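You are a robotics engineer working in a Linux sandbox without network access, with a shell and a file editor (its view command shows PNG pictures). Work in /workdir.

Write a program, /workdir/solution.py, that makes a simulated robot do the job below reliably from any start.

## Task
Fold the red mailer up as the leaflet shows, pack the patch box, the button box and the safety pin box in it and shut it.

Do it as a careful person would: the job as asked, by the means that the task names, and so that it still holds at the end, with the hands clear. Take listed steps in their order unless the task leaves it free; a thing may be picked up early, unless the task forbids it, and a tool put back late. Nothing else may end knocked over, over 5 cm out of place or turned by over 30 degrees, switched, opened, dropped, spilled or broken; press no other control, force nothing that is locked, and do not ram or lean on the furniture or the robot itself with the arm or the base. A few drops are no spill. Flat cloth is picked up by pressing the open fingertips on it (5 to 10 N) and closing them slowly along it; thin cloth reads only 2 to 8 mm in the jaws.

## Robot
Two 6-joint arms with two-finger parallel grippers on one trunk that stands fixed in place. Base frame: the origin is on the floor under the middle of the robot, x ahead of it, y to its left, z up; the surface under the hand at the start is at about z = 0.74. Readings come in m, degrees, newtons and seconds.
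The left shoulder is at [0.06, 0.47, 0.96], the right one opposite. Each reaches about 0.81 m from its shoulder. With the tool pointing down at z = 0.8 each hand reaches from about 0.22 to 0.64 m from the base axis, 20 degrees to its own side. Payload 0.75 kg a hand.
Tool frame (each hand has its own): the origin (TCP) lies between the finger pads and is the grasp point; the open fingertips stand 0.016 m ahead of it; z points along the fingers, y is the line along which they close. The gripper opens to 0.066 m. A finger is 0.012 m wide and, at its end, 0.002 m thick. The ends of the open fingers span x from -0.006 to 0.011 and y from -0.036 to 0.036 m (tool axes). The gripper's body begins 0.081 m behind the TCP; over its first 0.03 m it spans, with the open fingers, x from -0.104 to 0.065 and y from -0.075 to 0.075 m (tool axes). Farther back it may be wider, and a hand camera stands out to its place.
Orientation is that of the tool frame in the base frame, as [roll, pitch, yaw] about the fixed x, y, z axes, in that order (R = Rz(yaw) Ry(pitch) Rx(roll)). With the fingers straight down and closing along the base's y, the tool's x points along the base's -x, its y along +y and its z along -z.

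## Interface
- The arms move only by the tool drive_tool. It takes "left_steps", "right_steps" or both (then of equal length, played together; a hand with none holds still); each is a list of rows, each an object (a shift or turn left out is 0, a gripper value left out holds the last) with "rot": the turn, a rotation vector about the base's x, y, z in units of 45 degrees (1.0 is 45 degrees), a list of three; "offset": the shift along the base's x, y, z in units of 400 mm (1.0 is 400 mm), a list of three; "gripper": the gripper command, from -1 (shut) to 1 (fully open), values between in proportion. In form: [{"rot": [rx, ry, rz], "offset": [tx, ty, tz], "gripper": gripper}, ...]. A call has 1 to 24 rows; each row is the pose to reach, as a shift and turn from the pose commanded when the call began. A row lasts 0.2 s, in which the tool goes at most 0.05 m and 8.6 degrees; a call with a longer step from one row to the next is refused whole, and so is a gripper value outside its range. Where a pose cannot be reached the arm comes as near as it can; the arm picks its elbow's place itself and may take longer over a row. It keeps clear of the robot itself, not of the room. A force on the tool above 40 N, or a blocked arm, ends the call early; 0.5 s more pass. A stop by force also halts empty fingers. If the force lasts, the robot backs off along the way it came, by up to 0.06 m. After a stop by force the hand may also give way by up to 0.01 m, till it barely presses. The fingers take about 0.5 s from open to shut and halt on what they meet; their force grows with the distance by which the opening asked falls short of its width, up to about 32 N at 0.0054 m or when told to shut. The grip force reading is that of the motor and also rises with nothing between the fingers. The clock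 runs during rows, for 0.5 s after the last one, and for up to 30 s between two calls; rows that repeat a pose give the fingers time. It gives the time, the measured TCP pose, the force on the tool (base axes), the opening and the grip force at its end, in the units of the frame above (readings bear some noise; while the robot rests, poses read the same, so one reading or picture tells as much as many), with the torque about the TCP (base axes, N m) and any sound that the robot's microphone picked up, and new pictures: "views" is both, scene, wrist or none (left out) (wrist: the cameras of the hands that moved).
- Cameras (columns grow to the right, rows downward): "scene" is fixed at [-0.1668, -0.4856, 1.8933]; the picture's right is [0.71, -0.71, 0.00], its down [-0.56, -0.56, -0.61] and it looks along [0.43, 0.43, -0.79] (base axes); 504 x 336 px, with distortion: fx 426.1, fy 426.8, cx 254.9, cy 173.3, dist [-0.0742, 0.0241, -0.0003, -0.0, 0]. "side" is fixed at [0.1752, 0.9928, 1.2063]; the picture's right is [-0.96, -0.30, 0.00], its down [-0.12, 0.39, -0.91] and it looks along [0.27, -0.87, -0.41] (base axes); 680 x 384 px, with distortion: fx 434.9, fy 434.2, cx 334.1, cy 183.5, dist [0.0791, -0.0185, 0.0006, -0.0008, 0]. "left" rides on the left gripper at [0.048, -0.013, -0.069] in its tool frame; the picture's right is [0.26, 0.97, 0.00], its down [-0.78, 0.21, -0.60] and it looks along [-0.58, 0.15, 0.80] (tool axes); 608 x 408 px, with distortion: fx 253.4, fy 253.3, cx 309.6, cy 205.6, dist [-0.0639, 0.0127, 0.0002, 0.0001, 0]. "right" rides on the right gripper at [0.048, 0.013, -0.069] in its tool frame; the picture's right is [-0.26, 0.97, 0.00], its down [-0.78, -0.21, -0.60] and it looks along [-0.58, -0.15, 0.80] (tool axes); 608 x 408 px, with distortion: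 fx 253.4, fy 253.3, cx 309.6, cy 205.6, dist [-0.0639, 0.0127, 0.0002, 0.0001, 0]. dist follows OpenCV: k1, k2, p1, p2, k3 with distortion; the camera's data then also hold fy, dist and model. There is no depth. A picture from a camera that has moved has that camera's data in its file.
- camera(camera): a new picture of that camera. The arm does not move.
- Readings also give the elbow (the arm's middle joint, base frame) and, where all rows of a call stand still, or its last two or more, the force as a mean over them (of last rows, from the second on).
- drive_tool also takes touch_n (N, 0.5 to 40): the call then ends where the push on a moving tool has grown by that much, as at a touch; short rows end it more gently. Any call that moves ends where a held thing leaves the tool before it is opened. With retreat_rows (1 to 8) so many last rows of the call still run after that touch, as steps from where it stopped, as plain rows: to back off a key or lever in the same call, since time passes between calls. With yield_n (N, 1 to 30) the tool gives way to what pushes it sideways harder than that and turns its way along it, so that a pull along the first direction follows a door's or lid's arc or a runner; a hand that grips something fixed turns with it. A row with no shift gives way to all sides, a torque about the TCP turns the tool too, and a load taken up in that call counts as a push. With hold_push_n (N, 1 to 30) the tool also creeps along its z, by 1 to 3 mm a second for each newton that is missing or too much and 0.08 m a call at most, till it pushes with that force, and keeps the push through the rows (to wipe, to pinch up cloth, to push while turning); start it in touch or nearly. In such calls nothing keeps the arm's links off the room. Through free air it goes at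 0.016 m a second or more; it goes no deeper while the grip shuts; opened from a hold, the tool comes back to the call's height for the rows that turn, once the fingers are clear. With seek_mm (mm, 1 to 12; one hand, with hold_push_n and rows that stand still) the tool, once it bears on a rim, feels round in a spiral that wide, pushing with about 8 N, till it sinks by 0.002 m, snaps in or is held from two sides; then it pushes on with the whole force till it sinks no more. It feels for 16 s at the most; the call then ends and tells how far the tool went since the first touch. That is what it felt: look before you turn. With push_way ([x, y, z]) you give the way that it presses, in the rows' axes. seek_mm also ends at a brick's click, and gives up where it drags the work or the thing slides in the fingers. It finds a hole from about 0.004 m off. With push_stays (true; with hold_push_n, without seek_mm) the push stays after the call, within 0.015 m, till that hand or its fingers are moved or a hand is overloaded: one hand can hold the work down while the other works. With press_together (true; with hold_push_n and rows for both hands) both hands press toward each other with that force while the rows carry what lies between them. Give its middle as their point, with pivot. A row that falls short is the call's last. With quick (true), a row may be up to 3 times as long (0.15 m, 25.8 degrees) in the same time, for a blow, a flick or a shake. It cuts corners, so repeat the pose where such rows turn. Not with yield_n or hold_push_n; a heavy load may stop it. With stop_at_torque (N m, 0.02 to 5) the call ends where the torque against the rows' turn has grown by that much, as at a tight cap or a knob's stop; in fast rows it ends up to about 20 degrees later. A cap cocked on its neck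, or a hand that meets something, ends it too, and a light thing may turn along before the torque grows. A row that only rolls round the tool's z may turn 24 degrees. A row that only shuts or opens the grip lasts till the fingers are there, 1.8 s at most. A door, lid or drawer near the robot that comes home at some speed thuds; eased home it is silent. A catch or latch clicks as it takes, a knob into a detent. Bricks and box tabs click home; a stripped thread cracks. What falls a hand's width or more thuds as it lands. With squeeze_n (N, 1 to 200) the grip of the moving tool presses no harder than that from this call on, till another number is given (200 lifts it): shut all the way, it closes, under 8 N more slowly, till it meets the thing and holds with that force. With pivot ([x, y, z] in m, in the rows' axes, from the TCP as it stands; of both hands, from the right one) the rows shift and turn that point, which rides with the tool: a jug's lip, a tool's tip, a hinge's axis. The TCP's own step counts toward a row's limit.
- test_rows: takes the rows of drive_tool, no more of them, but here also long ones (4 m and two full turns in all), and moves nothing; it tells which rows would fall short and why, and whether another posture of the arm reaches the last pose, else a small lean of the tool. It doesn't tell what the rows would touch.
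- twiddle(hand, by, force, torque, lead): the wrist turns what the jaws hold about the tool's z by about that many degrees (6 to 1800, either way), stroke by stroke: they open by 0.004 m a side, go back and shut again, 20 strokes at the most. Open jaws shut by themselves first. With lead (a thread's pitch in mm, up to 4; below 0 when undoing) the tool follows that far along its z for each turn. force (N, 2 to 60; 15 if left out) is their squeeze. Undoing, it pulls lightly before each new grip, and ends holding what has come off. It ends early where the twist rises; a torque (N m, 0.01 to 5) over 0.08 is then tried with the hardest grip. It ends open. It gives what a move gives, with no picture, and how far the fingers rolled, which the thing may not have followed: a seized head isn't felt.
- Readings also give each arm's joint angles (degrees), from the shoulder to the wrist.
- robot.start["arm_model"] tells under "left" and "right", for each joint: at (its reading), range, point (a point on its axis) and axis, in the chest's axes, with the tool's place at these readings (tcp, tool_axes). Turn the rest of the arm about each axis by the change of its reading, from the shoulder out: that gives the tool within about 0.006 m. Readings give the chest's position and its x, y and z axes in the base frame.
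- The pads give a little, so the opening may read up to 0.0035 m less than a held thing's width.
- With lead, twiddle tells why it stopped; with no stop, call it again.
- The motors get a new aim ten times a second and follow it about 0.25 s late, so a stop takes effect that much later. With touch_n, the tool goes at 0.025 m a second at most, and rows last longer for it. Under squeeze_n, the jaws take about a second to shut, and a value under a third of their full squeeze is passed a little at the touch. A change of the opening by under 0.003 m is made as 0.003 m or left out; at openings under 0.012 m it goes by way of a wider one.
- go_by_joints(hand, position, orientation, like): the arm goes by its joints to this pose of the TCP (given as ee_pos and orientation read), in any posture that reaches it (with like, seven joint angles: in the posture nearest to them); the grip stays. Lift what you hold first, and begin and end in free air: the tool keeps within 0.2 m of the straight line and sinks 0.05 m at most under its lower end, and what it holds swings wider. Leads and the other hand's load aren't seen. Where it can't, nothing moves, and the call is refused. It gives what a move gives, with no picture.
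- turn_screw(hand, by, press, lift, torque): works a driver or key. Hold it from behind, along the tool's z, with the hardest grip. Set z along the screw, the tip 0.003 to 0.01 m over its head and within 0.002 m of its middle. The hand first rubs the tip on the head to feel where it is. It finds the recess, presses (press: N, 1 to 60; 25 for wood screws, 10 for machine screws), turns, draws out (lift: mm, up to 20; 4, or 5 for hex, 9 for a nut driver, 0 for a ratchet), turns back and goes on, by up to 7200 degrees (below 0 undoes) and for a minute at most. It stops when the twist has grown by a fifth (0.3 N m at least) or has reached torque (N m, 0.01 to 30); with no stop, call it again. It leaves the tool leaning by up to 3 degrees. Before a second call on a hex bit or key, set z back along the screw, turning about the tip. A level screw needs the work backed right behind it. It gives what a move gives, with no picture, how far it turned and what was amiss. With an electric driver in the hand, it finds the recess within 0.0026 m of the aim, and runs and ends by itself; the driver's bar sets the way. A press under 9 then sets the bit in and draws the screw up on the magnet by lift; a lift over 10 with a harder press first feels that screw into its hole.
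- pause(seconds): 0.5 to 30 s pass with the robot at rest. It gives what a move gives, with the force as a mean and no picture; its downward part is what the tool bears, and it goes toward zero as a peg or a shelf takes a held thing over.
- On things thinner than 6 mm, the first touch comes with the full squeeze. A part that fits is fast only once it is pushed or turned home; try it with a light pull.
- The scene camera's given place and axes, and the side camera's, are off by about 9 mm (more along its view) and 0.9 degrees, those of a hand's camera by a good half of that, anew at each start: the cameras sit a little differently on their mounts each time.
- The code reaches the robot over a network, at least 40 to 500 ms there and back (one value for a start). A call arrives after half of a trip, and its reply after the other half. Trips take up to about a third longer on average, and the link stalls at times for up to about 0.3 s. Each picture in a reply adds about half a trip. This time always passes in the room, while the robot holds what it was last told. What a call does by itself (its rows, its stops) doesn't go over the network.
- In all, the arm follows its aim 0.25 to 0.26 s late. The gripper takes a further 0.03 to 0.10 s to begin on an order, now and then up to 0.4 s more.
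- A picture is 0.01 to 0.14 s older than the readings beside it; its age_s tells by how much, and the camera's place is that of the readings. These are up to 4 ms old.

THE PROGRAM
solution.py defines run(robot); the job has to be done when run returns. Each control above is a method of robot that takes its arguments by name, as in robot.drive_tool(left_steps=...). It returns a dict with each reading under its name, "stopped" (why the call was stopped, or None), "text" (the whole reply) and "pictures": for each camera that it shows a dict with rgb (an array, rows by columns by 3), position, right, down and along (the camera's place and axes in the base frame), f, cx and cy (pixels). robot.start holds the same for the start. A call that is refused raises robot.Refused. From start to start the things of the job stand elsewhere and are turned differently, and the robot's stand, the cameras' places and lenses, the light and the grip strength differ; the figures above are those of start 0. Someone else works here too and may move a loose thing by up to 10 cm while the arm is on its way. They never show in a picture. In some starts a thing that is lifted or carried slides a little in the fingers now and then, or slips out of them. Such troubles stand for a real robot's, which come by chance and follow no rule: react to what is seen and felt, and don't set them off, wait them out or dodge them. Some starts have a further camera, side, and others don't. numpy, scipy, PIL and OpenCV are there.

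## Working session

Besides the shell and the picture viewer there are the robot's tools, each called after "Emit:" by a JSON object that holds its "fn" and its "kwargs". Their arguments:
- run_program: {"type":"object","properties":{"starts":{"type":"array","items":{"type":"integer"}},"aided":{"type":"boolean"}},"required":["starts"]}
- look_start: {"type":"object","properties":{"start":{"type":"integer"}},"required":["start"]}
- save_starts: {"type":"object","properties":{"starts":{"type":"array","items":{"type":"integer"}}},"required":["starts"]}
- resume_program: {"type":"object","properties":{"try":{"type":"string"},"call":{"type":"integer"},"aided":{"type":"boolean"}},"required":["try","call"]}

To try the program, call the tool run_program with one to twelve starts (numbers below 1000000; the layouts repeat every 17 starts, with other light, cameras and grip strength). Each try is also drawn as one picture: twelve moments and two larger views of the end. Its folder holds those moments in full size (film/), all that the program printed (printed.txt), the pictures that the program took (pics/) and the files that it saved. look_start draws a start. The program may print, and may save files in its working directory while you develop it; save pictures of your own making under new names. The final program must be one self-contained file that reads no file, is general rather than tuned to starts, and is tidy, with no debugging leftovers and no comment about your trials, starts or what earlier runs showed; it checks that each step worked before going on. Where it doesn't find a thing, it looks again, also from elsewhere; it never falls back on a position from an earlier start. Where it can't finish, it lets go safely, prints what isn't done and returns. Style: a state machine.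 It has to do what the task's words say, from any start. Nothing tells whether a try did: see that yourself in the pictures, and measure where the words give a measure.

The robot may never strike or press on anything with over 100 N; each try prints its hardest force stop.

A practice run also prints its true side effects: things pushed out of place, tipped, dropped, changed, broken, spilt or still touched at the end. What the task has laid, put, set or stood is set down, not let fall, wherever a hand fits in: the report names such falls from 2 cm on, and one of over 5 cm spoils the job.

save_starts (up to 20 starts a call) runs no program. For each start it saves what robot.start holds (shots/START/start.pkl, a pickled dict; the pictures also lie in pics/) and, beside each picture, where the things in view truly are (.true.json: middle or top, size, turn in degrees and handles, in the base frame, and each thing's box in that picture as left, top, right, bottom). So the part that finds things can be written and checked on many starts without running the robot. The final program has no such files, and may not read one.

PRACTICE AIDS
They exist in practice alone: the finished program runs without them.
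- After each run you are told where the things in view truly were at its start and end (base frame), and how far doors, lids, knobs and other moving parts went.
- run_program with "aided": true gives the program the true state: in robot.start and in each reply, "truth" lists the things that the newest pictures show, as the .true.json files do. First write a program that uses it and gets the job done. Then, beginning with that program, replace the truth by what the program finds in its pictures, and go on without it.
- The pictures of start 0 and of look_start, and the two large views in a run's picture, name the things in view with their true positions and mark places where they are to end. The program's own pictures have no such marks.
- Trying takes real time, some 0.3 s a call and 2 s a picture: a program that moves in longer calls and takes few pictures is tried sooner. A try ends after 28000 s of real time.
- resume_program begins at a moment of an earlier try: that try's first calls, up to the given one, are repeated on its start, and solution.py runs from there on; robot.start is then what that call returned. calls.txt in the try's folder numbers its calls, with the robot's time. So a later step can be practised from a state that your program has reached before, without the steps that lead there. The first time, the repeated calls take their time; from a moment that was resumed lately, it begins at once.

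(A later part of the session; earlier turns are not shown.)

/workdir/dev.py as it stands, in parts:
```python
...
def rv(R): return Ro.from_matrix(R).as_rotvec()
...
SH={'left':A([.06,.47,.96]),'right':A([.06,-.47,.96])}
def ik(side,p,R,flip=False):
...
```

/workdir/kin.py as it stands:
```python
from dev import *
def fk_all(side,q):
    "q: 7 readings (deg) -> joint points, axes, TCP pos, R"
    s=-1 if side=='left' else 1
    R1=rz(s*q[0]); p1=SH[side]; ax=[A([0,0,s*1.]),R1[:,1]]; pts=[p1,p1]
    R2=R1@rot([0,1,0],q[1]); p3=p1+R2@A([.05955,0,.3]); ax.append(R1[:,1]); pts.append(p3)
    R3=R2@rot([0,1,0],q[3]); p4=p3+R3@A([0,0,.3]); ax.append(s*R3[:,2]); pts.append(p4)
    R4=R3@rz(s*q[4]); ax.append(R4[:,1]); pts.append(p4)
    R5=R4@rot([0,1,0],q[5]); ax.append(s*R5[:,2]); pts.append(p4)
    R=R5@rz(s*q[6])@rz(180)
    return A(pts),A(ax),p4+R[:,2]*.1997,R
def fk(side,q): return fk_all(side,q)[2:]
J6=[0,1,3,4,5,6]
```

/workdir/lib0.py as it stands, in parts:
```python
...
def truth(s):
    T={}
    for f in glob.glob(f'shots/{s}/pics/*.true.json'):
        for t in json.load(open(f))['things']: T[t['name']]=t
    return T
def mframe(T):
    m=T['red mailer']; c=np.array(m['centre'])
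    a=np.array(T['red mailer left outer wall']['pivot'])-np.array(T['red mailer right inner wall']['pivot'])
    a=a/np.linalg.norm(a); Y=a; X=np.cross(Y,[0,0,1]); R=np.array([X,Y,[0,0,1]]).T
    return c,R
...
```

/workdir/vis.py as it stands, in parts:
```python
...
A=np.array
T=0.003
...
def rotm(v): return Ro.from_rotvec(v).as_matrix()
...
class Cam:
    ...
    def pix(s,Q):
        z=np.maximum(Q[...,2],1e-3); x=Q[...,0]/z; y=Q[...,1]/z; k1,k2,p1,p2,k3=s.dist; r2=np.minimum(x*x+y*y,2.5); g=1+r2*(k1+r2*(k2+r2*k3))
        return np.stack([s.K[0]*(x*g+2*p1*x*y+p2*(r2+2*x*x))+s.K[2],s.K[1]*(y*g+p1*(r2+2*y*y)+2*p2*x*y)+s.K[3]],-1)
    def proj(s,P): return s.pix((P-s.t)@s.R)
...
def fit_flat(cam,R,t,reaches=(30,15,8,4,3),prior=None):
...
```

View /workdir/v/a.png

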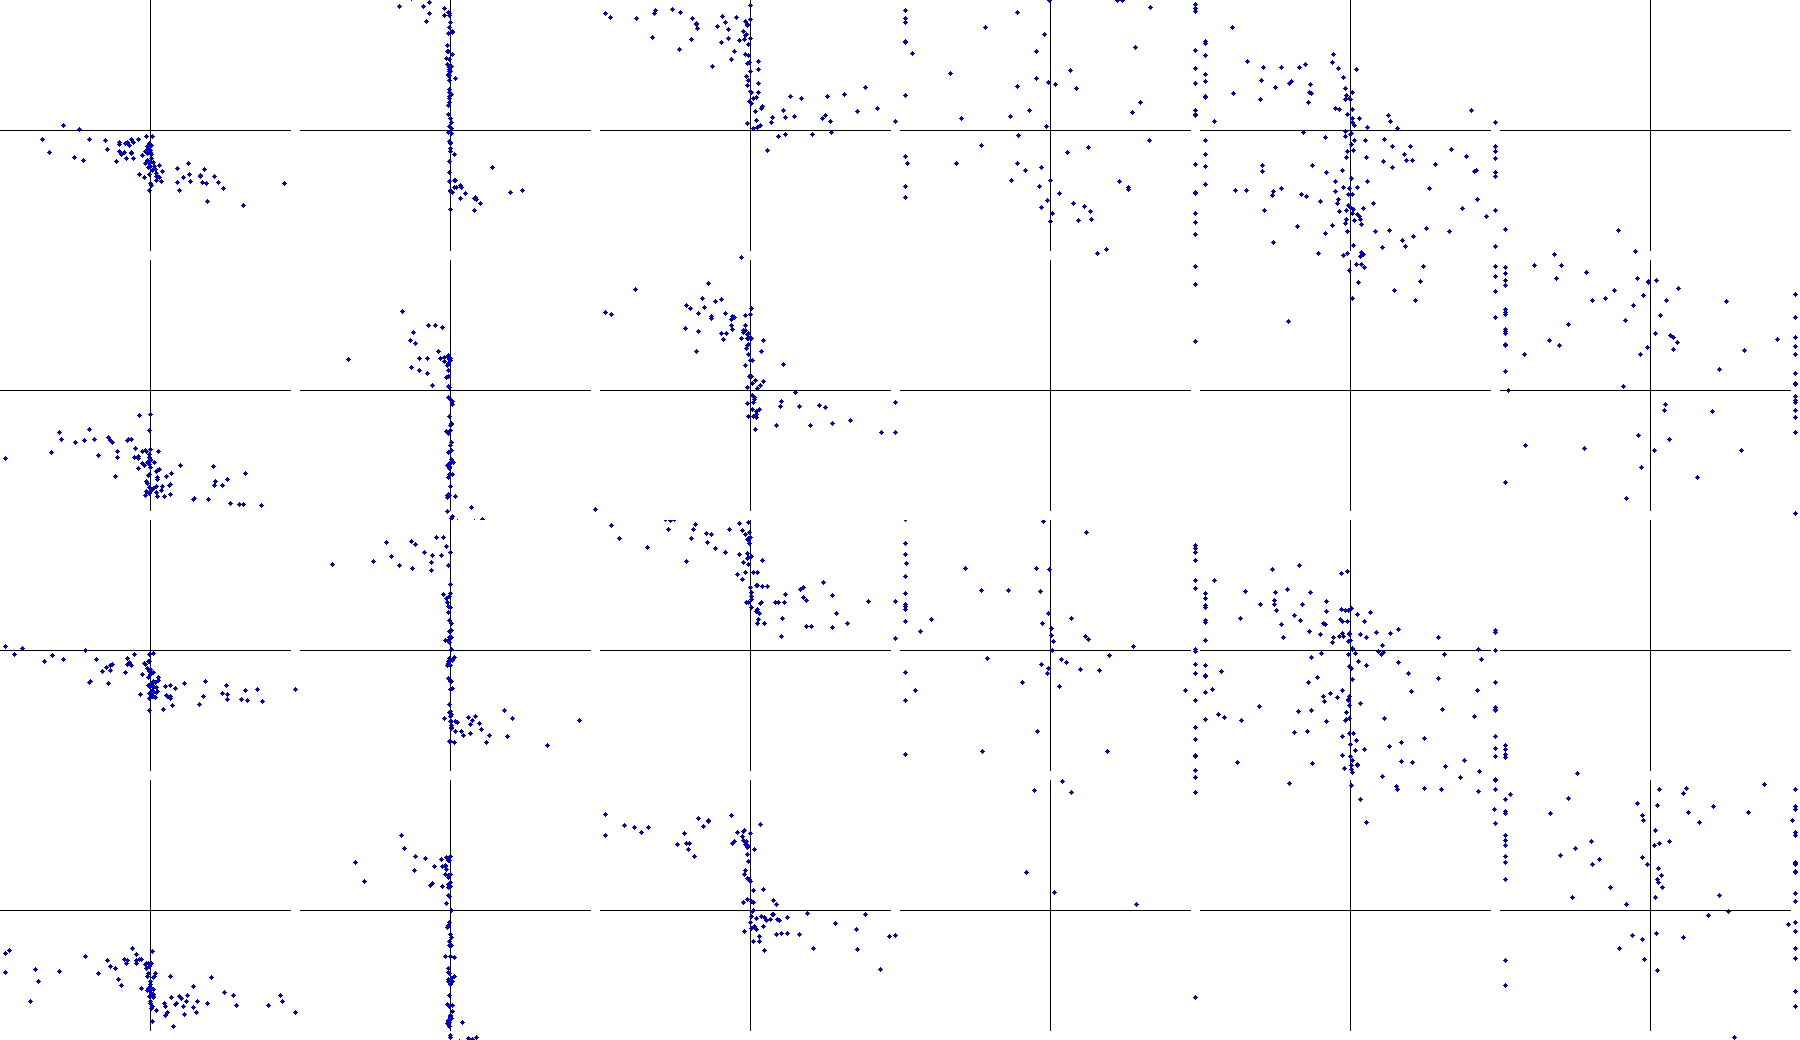

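```bash
cd /workdir; cat > t3.py <<'E'
from kin import *
from scipy.optimize import least_squares
np.set_printoptions(precision=2)
def grav(side,q):
    pts,ax,p,R=fk_all(side,q)
    ms=[(0.8,pts[1]+(pts[2]-pts[1])*.7,2),(.32,pts[2]+(pts[3]-pts[2])*.35,3),(.42,pts[2]+(pts[3]-pts[2])*.85,4),(.115,pts[3]+R[:,2]*.045,5),(.6,p+R@A([-.025,0,-.1]),6)]
    return A([sum(ax[j]@np.cross(c-pts[j],[0,0,-9.81*m]) for m,c,k in ms if k>j) for j in range(6)])
if __name__=='__main__':
 for run in ['005_start0','005_start12']:
  L=[l for l in pickle.load(open(f'runs/{run}/log.pkl','rb'))[1:] if l['name']=='drive']
  for h in SH:
    C=[l['cmd'][h] for l in L]; qm=A([ik(h,A(l['r'][h+'_ee_pos']),Ro.from_euler('xyz',l['r'][h+'_orientation'],degrees=True).as_matrix()) for l in L])
    G=A([grav(h,q) for q in qm]); Jp=[np.cross(a[1],a[2]-a[0]).T*17.45 for a in (fk_all(h,q) for q in qm)]; qm=qm[:,J6]
    def res(x):
        dR=Ro.from_rotvec(x[3:6]/57.3).as_matrix()
        qc=A([ik(h,p+x[:3]/1000,dR@R)[J6] for p,R in C])+G*x[12:18]
        pred=np.clip(qm[:-1],qc[1:]-x[6:12],qc[1:]+x[6:12]); return qm[1:]-pred
    x0=np.zeros(18); x0[6:12]=[.2,1,.5,.4,.35,.4]
    f=least_squares(lambda x:np.append(res(x).ravel(),x[12:]*.3),x0,loss='soft_l1',f_scale=.1); r=res(f.x)
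    e=A([J@v for J,v in zip(Jp[1:],r)])
    print(run,h,'off',f.x[:6],'play',f.x[6:12],'sag',f.x[12:]); print('    small',r[-80:].std(0),e[-80:].std(0),'large',r[:-84].std(0),e[:-84].std(0))
E
python3 t3.py
cat > t4.py <<'E'
from kin import *
from vis import *
import glob,json,lib0
np.set_printoptions(precision=2)
def pics(run,cam):
    out=[]
    for f in sorted(glob.glob(f'runs/{run}/pics/*_{cam}.json')):
        p=json.load(open(f)); p['rgb']=cv2.imread(f[:-4]+'png')[...,::-1].copy(); out.append(p)
    return out
if __name__=='__main__':
 for run,s in [('005_start0',0),('005_start12',12)]:
  L=pickle.load(open(f'runs/{run}/log.pkl','rb')); c,M=lib0.mframe(lib0.truth(s)); c[2]=.74
  ps=pics(run,'left'); st=[L[0]]+[L[i-1] for i,l in enumerate(L) if l['name']=='camera']; prev=[L[0]]+[L[i-3] for i,l in enumerate(L) if l['name']=='camera']
  D=[]
  for p,l,pv in zip(ps,st,prev):
    cam=Cam(p); f=fit_flat(cam,cam.R.T@M,cam.R.T@(c-cam.t),reaches=(40,30,15,8,4,3))
    if f is None: print('none'); continue
    Rc=M@f['R'].T; tc=c-Rc@f['t']; r=l['r']; P=A(r['left_ee_pos']); R=Ro.from_euler('xyz',r['left_orientation'],degrees=True).as_matrix()
    D.append(dict(f=f,Rc=Rc,tc=tc,P=P,R=R,q=ik('left',P,R),qprev=A(pv['r']['left_joint angles']),camR=cam.R,camt=cam.t,w=r['left_width'],c=c,M=M))
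    tip=tc+Rc@cam.R.T@(P-cam.t)
    if len(D)<14: print(f['inl'],f['n'],'%.2f'%f['rms'],(tip-P)*1000,np.degrees(rv(Rc@cam.R.T)),'tool',R.T@np.degrees(rv(Rc@cam.R.T)),R.T@(tip-P)*1000)
  pickle.dump(D,open(f'/tmp/{run}.pkl','wb'))
E
python3 t4.py
```

```text
005_start0 left off [-2.87  0.17  0.28 -0.44  0.4  -0.57] play [0.37 1.05 0.54 0.52 0.41 0.54] sag [  0.     0.09   0.06   3.35   1.73 -15.46]
    small [0.2  0.1  0.15 0.49 0.2  0.5 ] [1.35 1.3  0.99] large [0.33 0.35 0.37 0.98 0.55 1.06] [1.65 1.32 1.65]
005_start0 right off [3.73 3.15 9.2  1.3  0.54 0.44] play [0.24 1.   0.53 0.47 0.23 0.55] sag [-0.    0.01  0.54  0.53  2.03 -0.02]
    small [0.11 0.09 0.15 0.4  0.22 0.45] [0.7  0.82 0.83] large [0.02 0.06 0.06 0.03 0.04 0.05] [0.25 0.17 0.24]
005_start12 left off [-2.15  0.71  1.18 -0.55  0.52 -0.25] play [0.26 1.03 0.54 0.45 0.43 0.4 ] sag [ -0.     0.07   0.15   3.34   0.74 -10.55]
    small [0.12 0.09 0.17 0.49 0.25 0.52] [0.91 0.97 0.95] large [0.31 0.32 0.45 1.07 0.63 1.08] [1.55 1.36 2.35]
005_start12 right off [ 0.22 -0.37  6.84  0.86  0.93  0.52] play [0.21 1.06 0.52 0.37 0.34 0.44] sag [ 0.    0.06  0.26 -0.08  1.43  0.  ]
    small [0.11 0.07 0.13 0.44 0.2  0.48] [0.65 0.62 0.54] large [0.02 0.06 0.06 0.04 0.06 0.04] [0.19 0.14 0.29]
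280 281 0.24 [-2.26  2.18  1.02] [ 0.06 -1.45  0.38] tool [-0.06 -1.45 -0.38] [ 2.27  2.18 -1.  ]
125 127 0.30 [-4.9   1.3   0.55] [-0.16 -1.36 -0.46] tool [ 0.86 -1.11  0.33] [ 3.52  3.28 -1.7 ]Traceback (most recent call last):
  File "/workdir/t4.py", line 19, in <module>
    D.append(dict(f=f,Rc=Rc,tc=tc,P=P,R=R,q=ik('left',P,R),qprev=A(pv['r']['left_joint angles']),camR=cam.R,camt=cam.t,w=r['left_width'],c=c,M=M))
                                                                   ~~~~~~~^^^^^^^^^^^^^^^^^^^^^
KeyError: 'left_joint angles'
```

```bash
cd /workdir; sed -i "s/qprev=A(pv\['r'\]\['left_joint angles'\])/qprev=A(pv['r'].get('left_joint angles',L[max(0,L.index(pv)-1) if False else 0]['r']['left_joint angles']))/" t4.py; python3 - <<'E'
s=open('/workdir/t4.py').read()
s=s.replace("prev=[L[0]]+[L[i-3] for i,l in enumerate(L) if l['name']=='camera']","prev=[L[0]]+[L[i-4] if i>4 else L[0] for i,l in enumerate(L) if l['name']=='camera']")
open('/workdir/t4.py','w').write(s)
E
python3 t4.py
```

```text
280 281 0.24 [-2.26  2.18  1.02] [ 0.06 -1.45  0.38] tool [-0.06 -1.45 -0.38] [ 2.27  2.18 -1.  ]
125 127 0.30 [-4.9   1.3   0.55] [-0.16 -1.36 -0.46] tool [ 0.86 -1.11  0.33] [ 3.52  3.28 -1.7 ]
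197 198 0.25 [0.75 4.46 0.84] [-0.29 -1.28 -0.05] tool [-0.56 -1.17  0.16] [ 2.1   3.9  -1.24]
205 211 0.23 [2.92 2.15 2.02] [-0.4  -1.16  0.08] tool [-0.87 -0.86 -0.1 ] [ 0.49  3.75 -1.7 ]
206 210 0.23 [2.94 2.4  2.12] [-0.41 -1.12  0.06] tool [-0.83 -0.85 -0.08] [ 0.72  3.89 -1.82]
183 186 0.29 [5.13 0.22 1.03] [ 0.01 -0.79  0.04] tool [-0.75  0.25 -0.03] [ 1.75  4.81 -1.14]
113 117 0.21 [2.73 2.41 1.38] [-0.37 -1.08 -0.03] tool [-0.79 -0.83  0.03] [ 0.85  3.55 -1.35]
174 175 0.25 [-2.21  1.44  0.2 ] [-0.2  -1.38  0.03] tool [ 0.09 -1.39  0.02] [ 2.26  1.24 -0.57]
176 178 0.24 [-2.13  1.32  0.38] [-0.21 -1.38  0.03] tool [ 0.1 -1.4  0. ] [ 2.17  1.13 -0.68]
185 185 0.21 [-4.78  0.27  0.61] [-0.56 -0.84 -0.44] tool [ 0.65 -0.86  0.25] [ 3.91 -0.41 -2.8 ]
208 213 0.28 [ 1.06  5.16 -0.45] [ 0.13 -1.02  0.39] tool [-0.88 -0.66 -0.01] [ 2.79  4.34 -1.17]
107 112 0.23 [-3.72  1.42  0.4 ] [ 0.24 -1.34  0.09] tool [ 0.11 -1.35  0.12] [ 3.2   2.2  -0.99]
102 108 0.26 [-3.53  1.48  0.32] [ 0.25 -1.33  0.06] tool [ 0.09 -1.34  0.15] [ 3.    2.22 -0.91]
342 345 0.23 [ 7.36  1.14 -4.68] [ 1.5  -0.7   5.59] tool [-1.46 -0.64 -5.61] [-7.39  1.11  4.64]
67 68 0.20 [ 7.28  3.3  -4.12] [-0.33 -0.36  4.38] tool [-0.62 -0.47 -4.33] [-6.74  0.07  5.95]
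163 166 0.25 [ 5.92 -3.49 -5.  ] [1.01 0.57 4.54] tool [-0.82  0.83 -4.53] [-6.34  1.28  5.51]
196 203 0.23 [ 6.15 -3.79 -4.14] [0.52 0.24 4.73] tool [-0.41  0.99 -4.64] [-5.71  3.45  4.97]
191 198 0.24 [ 5.93 -4.01 -4.08] [0.53 0.24 4.64] tool [-0.39  0.99 -4.56] [-5.81  3.22  4.88]
187 200 0.27 [-0.29 -5.93 -5.52] [1.6  0.19 5.02] tool [ 0.54  1.36 -5.06] [-5.61  1.63  5.61]
161 168 0.26 [ 5.06 -3.73 -5.19] [0.93 0.01 4.46] tool [-0.46  0.87 -4.44] [-5.61  2.71  5.26]
180 182 0.23 [ 7.51 -0.93 -5.13] [ 0.45 -0.31  4.69] tool [-1.1  -0.52 -4.57] [-6.79 -0.04  6.11]
186 188 0.23 [ 7.51 -0.74 -5.11] [ 0.49 -0.39  4.73] tool [-1.09 -0.54 -4.62] [-6.87  0.07  5.99]
175 176 0.29 [ 4.66 -5.18 -4.82] [0.62 2.15 4.32] tool [-0.35  1.19 -4.7 ] [-5.14  0.61  6.71]
117 118 0.29 [ 5.03  0.29 -5.45] [0.58 0.45 4.6 ] tool [-1.01 -0.43 -4.53] [-4.53 -0.11  5.87]
100 101 0.28 [ 4.02  3.84 -5.48] [-0.97 -0.22  3.62] tool [ 0.1  -0.67 -3.69] [-4.41  1.38  6.29]
105 107 0.30 [ 4.23  3.84 -5.8 ] [-1.04 -0.15  3.61] tool [ 0.08 -0.58 -3.72] [-4.49  1.32  6.67]
```

```bash
cd /workdir; cat > t5.py <<'E'
from t3 import *
from vis import rotm
np.set_printoptions(precision=2)
for run in ['005_start0','005_start12']:
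    D=[d for d in pickle.load(open(f'/tmp/{run}.pkl','rb')) if d['f']['inl']>90 and d['f']['rms']<.4]
    def design(d,feats):
        pts,ax,p,R=fk_all('left',d['q']); J=np.vstack([np.cross(ax,p-pts).T*17.45,ax.T]); g=grav('left',d['q'])
        cols=[np.block([[R,np.zeros((3,3))],[np.zeros((3,3)),R]])]
        if 'w' in feats: cols.append(A([[1,0,0,0,0,0],[0,1,0,0,0,0],[0,0,1,0,0,0]]).T)
        if 'o' in feats: cols.append(J[:,:5])
        if 'g' in feats: cols.append((J*g)[:,1:])
        if 's' in feats: cols.append((J*np.tanh(g/.02))[:,3:])
        if 'd' in feats: cols.append(J*np.sign(d['q']-d['qprev'])[J6])
        if 'q' in feats: cols.append(J*np.radians(d['q'][J6]))
        if 'c' in feats: cols+= [J*np.sin(np.radians(d['q'][J6])),J*np.cos(np.radians(d['q'][J6]))]
        return np.hstack(cols)
    Y=A([np.append((d['tc']+d['Rc']@d['camR'].T@(d['P']-d['camt'])-d['P'])*1000,np.degrees(rv(d['Rc']@d['camR'].T))) for d in D])
    Wt=A([1,1,1,4,4,4.])
    for feats in ['w','wo','wog','wos','wod','wogs','wogsd','wogsq','wogsc']:
        X=A([design(d,feats) for d in D]); Xf=(X*Wt[:,None]).reshape(-1,X.shape[2]); x=np.linalg.solve(Xf.T@Xf+np.eye(X.shape[2])*.05,Xf.T@(Y*Wt).ravel())
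        r=Y-X@x; print(run,len(D),feats,r.std(0), x if feats in('wogs','wogsd') else '')
E
python3 t5.py
```

```text
005_start0 48 w [0.64 1.47 0.62 0.58 0.3  0.24] 
005_start0 48 wo [0.59 0.86 0.53 0.2  0.14 0.17] 
005_start0 48 wog [0.58 0.86 0.53 0.19 0.14 0.17] 
005_start0 48 wos [0.59 0.86 0.54 0.19 0.14 0.16] 
005_start0 48 wod [0.59 0.85 0.53 0.2  0.14 0.17] 
005_start0 48 wogs [0.58 0.86 0.53 0.19 0.14 0.16] [-2.61 -4.83  0.04 -0.1   0.42 -0.38 -4.29 -2.14  1.06 -0.04  0.13 -0.23 -0.76 -0.75 -0.    0.01 -0.16  0.15 -0.2   0.03  0.   -0.08]
005_start0 48 wogsd [0.58 0.86 0.54 0.19 0.14 0.16] [-2.62 -4.82  0.03 -0.1   0.41 -0.39 -4.38 -2.07  1.1  -0.03  0.15 -0.25 -0.76 -0.75 -0.    0.02 -0.15  0.15 -0.38  0.03  0.01 -0.08 -0.01 -0.01  0.    0.01  0.    0.02]
005_start0 48 wogsq [0.61 0.8  0.52 0.19 0.14 0.16] 
005_start0 48 wogsc [0.62 0.8  0.51 0.19 0.14 0.16] 
005_start12 45 w [1.22 1.46 0.68 0.36 0.68 0.36] 
005_start12 45 wo [0.45 0.88 0.53 0.18 0.14 0.15] 
005_start12 45 wog [0.46 0.86 0.51 0.18 0.14 0.15] 
005_start12 45 wos [0.45 0.88 0.53 0.18 0.14 0.15] 
005_start12 45 wod [0.45 0.86 0.51 0.17 0.14 0.16] 
005_start12 45 wogs [0.47 0.88 0.5  0.17 0.14 0.14] [ 6.06 -1.82  5.19 -0.12  0.03 -5.97 -1.14 -1.57  0.23  0.41  0.57 -0.62 -1.58  0.47 -0.03  0.03 -0.78 -0.31  2.31  0.04  0.03 -0.  ]
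005_start12 45 wogsd [0.47 0.86 0.5  0.17 0.14 0.15] [ 6.   -1.86  5.31 -0.12  0.02 -5.97 -0.98 -1.66  0.18  0.41  0.49 -0.52 -1.58  0.47 -0.03  0.01 -0.69 -0.27  2.25  0.05  0.02  0.    0.02 -0.    0.01  0.02  0.04  0.01]
005_start12 45 wogsq [0.49 0.87 0.5  0.17 0.14 0.13] 
005_start12 45 wogsc [0.5  0.87 0.48 0.18 0.13 0.12] 
```

```bash
cd /workdir
cat > t6.py <<'E'
from t4 import *
D=pickle.load(open('/tmp/005_start0.pkl','rb')); ps=pics('005_start0','left')
print(sorted(set(d['w'] for d in D)))
out=[]
for w in (0.066,0.033):
    ims=A([p['rgb'] for p,d in zip(ps,D) if abs(d['w']-w)<.003]); m=np.percentile(ims,70,axis=0).astype('uint8')
    m=(255*(m/255.)**.5).astype('uint8'); cam=Cam(ps[0]); d=D[0]; ww=np.median([d['w'] for d in D if abs(d['w']-w)<.003])
    print(d['R'].T@(cam.t-d['P']),d['R'].T@cam.R)
    big=cv2.resize(m[100:300,150:450],None,fx=5,fy=5,interpolation=cv2.INTER_CUBIC)
    for s in (-1,1):
        for x in (-.006,.011):
            for y in (0,.002):
                u=cam.proj(d['P']+d['R']@A([x,s*(ww/2+y),.016])); cv2.circle(big,(int((u[0]-149.5)*5),int((u[1]-99.5)*5)),3,(0,255,255),-1)
    out.append(big[50:750])
cv2.imwrite('v/a.png',np.vstack(out)[...,::-1])
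E
python3 t6.py
```

```text
[0.0326, 0.0328, 0.033, 0.0332, 0.0486, 0.0488, 0.0491, 0.0493, 0.0495, 0.0497, 0.0499, 0.051, 0.0636, 0.0638, 0.064, 0.0647, 0.0656, 0.0658, 0.066]
[ 0.05 -0.01 -0.07] [[ 0.26 -0.78 -0.58]
 [ 0.97  0.21  0.15]
 [-0.   -0.6   0.8 ]]
[ 0.05 -0.01 -0.07] [[ 0.26 -0.78 -0.58]
 [ 0.97  0.21  0.15]
 [-0.   -0.6   0.8 ]]
```

View /workdir/v/a.png

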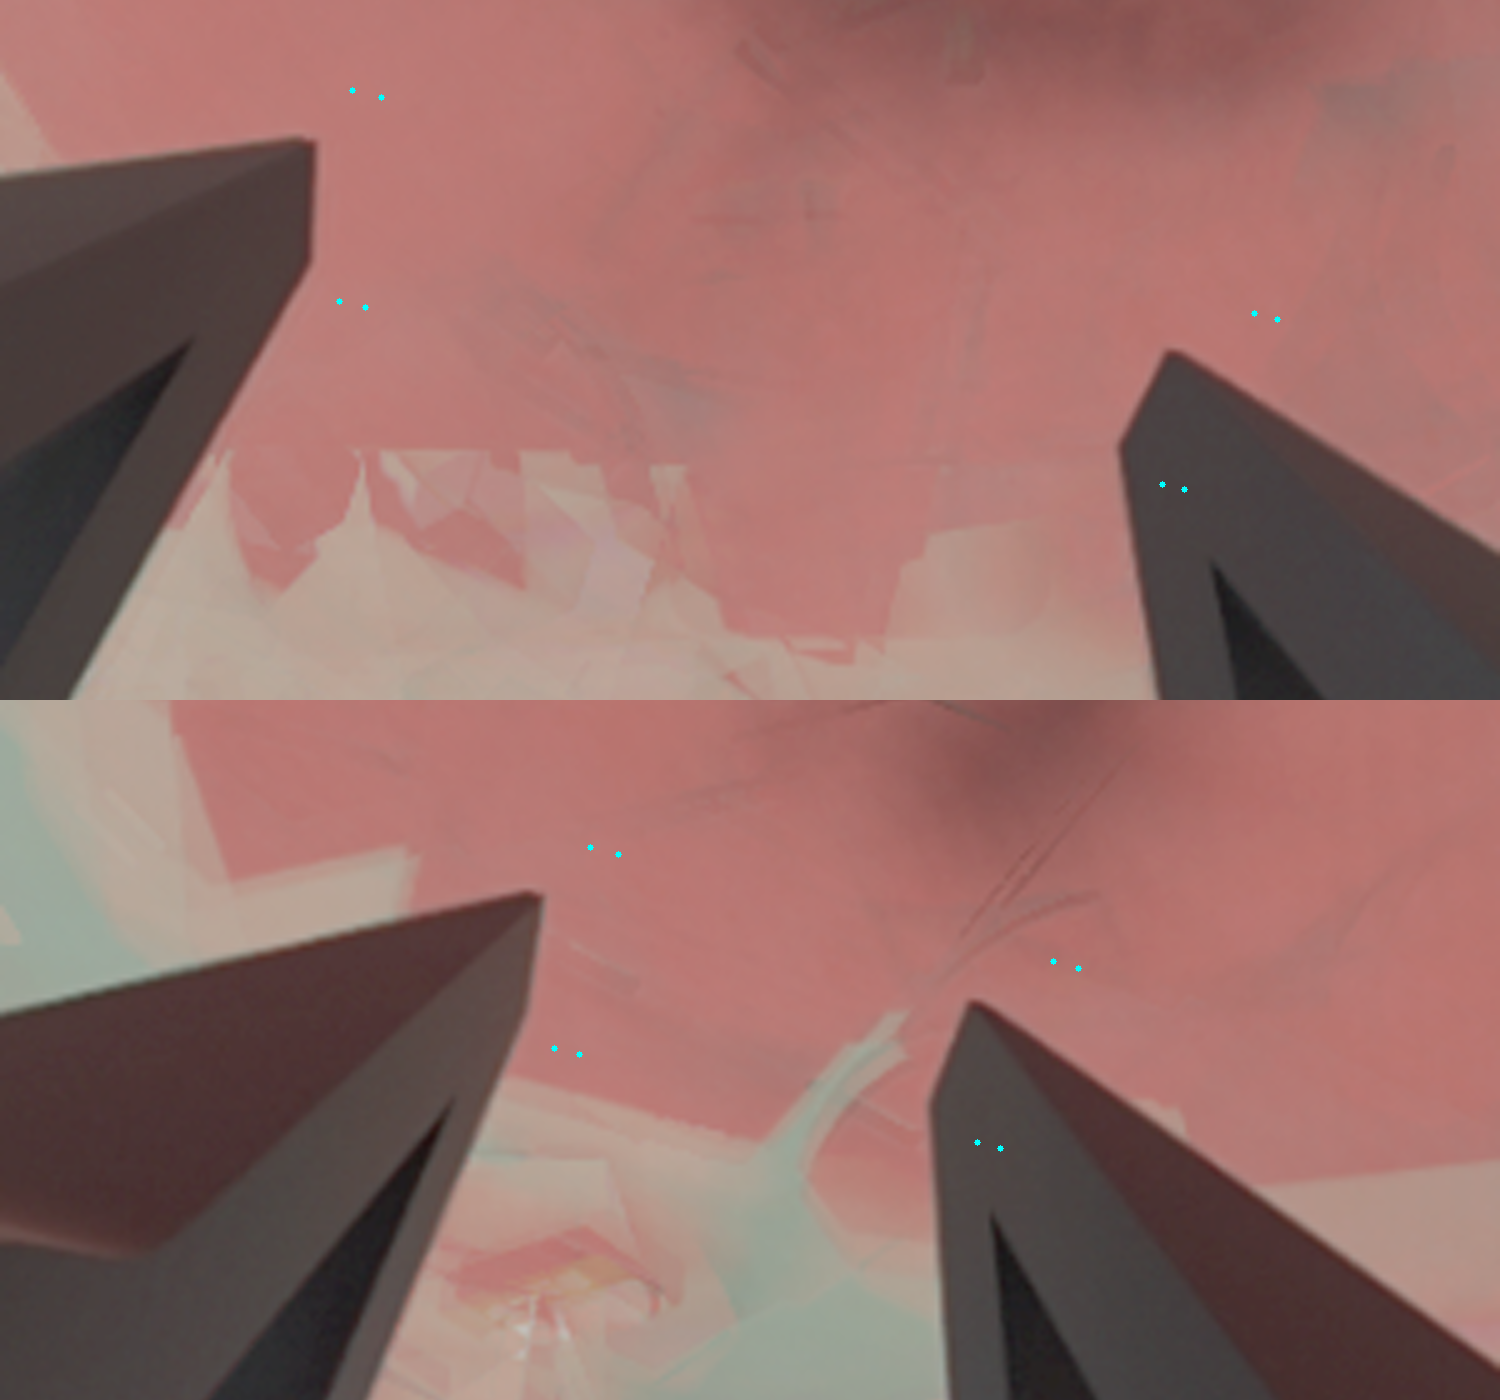

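```bash
cd /workdir; cat >> vis.py <<'E'
FING=A([1.0,10.0,0.25,0.45,-0.45,0.0,0.0])
def finger_points(w,sh=None):
    "edge points, tangents and inward hints of both fingertips in the tool frame"
    ya,wd,dx1,dy1,dx3,dy3,y0=FING if sh is None else sh
    P=[];D=[];I=[]
    for s in (1,-1):
        a=A([2.5+wd/2,ya,16]); b=A([2.5-wd/2,0,16]); ai=A([2.5+wd/2,0,16])
        for p,d,ts in ((a,A([dx1,dy1,-1]),np.linspace(3,25,12)),(b,A([dx3,dy3,-1]),np.linspace(3,25,12)),(b,(ai-b)/wd,np.linspace(1.5,wd-1.5,10))):
            for t in ts:
                m=A([1,s,1]); o=A([0,s*(w*500+y0),0]); P.append(((p+d*t)*m+o)/1000); D.append(d*m); I.append((A([2.5,2,8])*m+o)/1000)
    return A(P),A(D),A(I)
def dark_edges(rgb,uv,n,reach):
    ts=np.arange(-reach-4,reach+4.01,0.5); g=uv[:,None]+n[:,None]*ts[None,:,None]
    v=cv2.remap(rgb.astype('float32').max(2),g[...,0].astype('float32'),g[...,1].astype('float32'),cv2.INTER_LINEAR)
    m=len(ts); score=np.full(v.shape,-9.); ins=np.maximum(v[:,:-14],v[:,2:-12]); out=np.minimum(v[:,12:-2],v[:,14:])
    score[:,7:-7]=np.where((ins<70)&(out>ins*1.6+12),(v[:,9:-5]-v[:,5:-9])/(out+5)-0.002*abs(ts[7:-7]),-9)
    k=score.argmax(1); i=np.arange(len(uv)); good=score[i,k]>0.1; k=np.clip(k,7,m-8)
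    w=v[i[:,None],k[:,None]+np.arange(-7,8)]; hi=w[:,-3:].mean(1,keepdims=True); lo=w[:,:3].mean(1,keepdims=True)
    return ts[k]+(np.clip((hi-w)/np.maximum(hi-lo,1),-.2,1.2).sum(1)-7.5)*0.5,good
def fit_fingers(shots,R,t,sh=None):
    "shots: (cam,width); R,t: tool frame in the camera's frame"
    R0,t0=R,t
    for reach in (40,25,12,6,3):
        obs=[]
        for cam,w in shots:
            P,D,I=finger_points(w,sh); Q=P@R.T+t; uv=cam.pix(Q); d=cam.pix(Q+D@R.T*1e-4)-uv; d/=np.linalg.norm(d,axis=1,keepdims=True)
            n=np.column_stack([d[:,1],-d[:,0]]); n*=np.sign(np.sum((uv-cam.pix(I@R.T+t))*n,1))[:,None]
            off,good=dark_edges(cam.rgb,uv,n,reach); obs.append((P[good],n[good],uv[good]+n[good]*off[good,None],np.nonzero(good)[0],w))
        P,n,tg=[np.vstack([o[k] for o in obs]) for k in range(3)]
        if len(P)<15: return None
        for it in range(6):
            Q=P@R.T+t; u=cam.pix(Q); r=np.sum((tg-u)*n,1)
            G=np.stack([np.sum((cam.pix(Q+e*1e-5)-u)*n,1)/1e-5 for e in np.eye(3)],1); J=np.hstack([G,np.cross(Q,G)])
            sc=max(0.5,min(reach/2,1.5*np.median(abs(r)))); w=1/(1+(r/sc)**2)
            dR=R@R0.T; x0=np.append(t-dR@t0,Ro.from_matrix(dR).as_rotvec()); pri=A([1/.005**2]*3+[1/.01**2]*3)*(2*sc)**2
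            x=np.linalg.solve(J.T@(J*w[:,None])+np.diag(pri),J.T@(w*r)-pri*x0); dR=rotm(x[3:]); R=dR@R; t=dR@t+x[:3]
    return dict(R=R,t=t,obs=obs,r=r,inl=int((abs(r)<1).sum()),n=len(r),rms=float(np.sqrt(np.sum(w*r*r)/w.sum())))
E
cat > t7.py <<'E'
from t4 import *
import vis
from scipy.optimize import least_squares
sets=[]
for run in ['005_start0','005_start12']:
    L=pickle.load(open(f'runs/{run}/log.pkl','rb')); ps=pics(run,'left'); st=[L[0]]+[L[i-1] for i,l in enumerate(L) if l['name']=='camera']
    r=st[0]['r']; cam=Cam(ps[0]); R=Ro.from_euler('xyz',r['left_orientation'],degrees=True).as_matrix()
    sets.append(([(Cam(p),l['r']['left_width']) for p,l in zip(ps,st)][:16],cam.R.T@R,cam.R.T@(A(r['left_ee_pos'])-cam.t)))
for s in range(17):
    r=pickle.load(open(f'shots/{s}/start.pkl','rb'))
    for h in SH:
        cam=Cam(r['pictures'][h]); R=Ro.from_euler('xyz',r[h+'_orientation'],degrees=True).as_matrix()
        sets.append(([(cam,r[h+'_width'])],cam.R.T@R,cam.R.T@(A(r[h+'_ee_pos'])-cam.t)))
sh=vis.FING.copy()
for it in range(4):
    F=[fit_fingers(*s,sh=sh) for s in sets]
    use=[(s,f) for s,f in zip(sets,F) if f and f['inl']>0.4*f['n']*(it>0)]
    def res(x):
        out=[]
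        for k,(s,f) in enumerate(use):
            y=x[7+6*k:13+6*k]; dR=rotm(y[3:]/100); R=dR@s[1]; t=dR@s[2]+y[:3]/1000
            for P,n,tg,idx,w in f['obs']: out.append(np.sum((tg-s[0][0][0].pix(finger_points(w,x[:7])[0][idx]@R.T+t))*n,1))
            out.append(y/A([5,5,5,1,1,1])*.7)
        return np.concatenate(out)
    use=use[:12]
    x0=np.concatenate([sh]+[np.append((f['t']-f['R']@s[1].T@s[2])*1000,rv(f['R']@s[1].T)*100) for s,f in use])
    o=least_squares(res,x0,loss='cauchy',f_scale=1 if it else 3,max_nfev=8); sh=o.x[:7]; print(np.round(sh,3).tolist(),np.median(abs(o.fun)))
F=[fit_fingers(*s,sh=sh) for s in sets]
E_=[]
for s,f in zip(sets,F):
    e=np.append((-f['R'].T@f['t']+s[1].T@s[2])*1000,np.degrees(rv(f['R'].T@s[1]))); E_.append(e); print(f['inl'],f['n'],'%.2f'%f['rms'],end=' | ')
E_=A(E_); print(); print(E_[:2],E_[2],E_[2+24]); print(E_[2::2].mean(0),E_[2::2].std(0),E_[3::2].mean(0),E_[3::2].std(0))
E
time python3 t7.py
```

```text
[1.096, 10.122, 0.22, 0.503, -0.303, 0.099, -0.029] 0.1390120758730199
[2.38, 9.694, 0.206, 0.408, -0.357, 0.096, -0.059] 0.07951906090039391
[2.294, 9.725, 0.205, 0.415, -0.357, 0.097, -0.064] 0.07796717728385147
[2.289, 9.727, 0.205, 0.415, -0.357, 0.097, -0.063] 0.07739345549014737
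1040 1042 0.12 | 1045 1051 0.14 | 68 68 0.10 | 64 65 0.11 | 68 68 0.13 | 68 68 0.14 | 67 68 0.12 | 68 68 0.11 | 68 68 0.11 | 67 67 0.15 | 67 67 0.10 | 67 67 0.10 | 67 68 0.13 | 68 68 0.10 | 68 68 0.13 | 68 68 0.12 | 68 68 0.14 | 68 68 0.11 | 68 68 0.14 | 67 67 0.13 | 68 68 0.15 | 64 64 0.12 | 68 68 0.16 | 68 68 0.10 | 68 68 0.10 | 65 65 0.15 | 68 68 0.12 | 65 65 0.11 | 68 68 0.14 | 68 68 0.09 | 68 68 0.12 | 58 58 0.14 | 68 68 0.10 | 68 68 0.13 | 68 68 0.12 | 66 66 0.11 | 
[[ 1.95  4.66 -1.06  0.08 -0.15 -0.16]
 [-7.06  0.61  4.58 -0.06  0.07 -0.04]] [ 1.87  4.5  -1.1   0.01 -0.09 -0.2 ] [-6.87  0.71  4.56  0.01 -0.07 -0.  ]
[-2.09  0.31  0.98  0.05  0.07 -0.13] [3.51 3.43 4.54 0.23 0.2  0.23] [-2.22 -0.04  1.17 -0.06 -0.04  0.11] [4.99 2.44 5.87 0.18 0.18 0.26]
real	0m57.878s
user	0m59.389s
sys	0m0.161s
```

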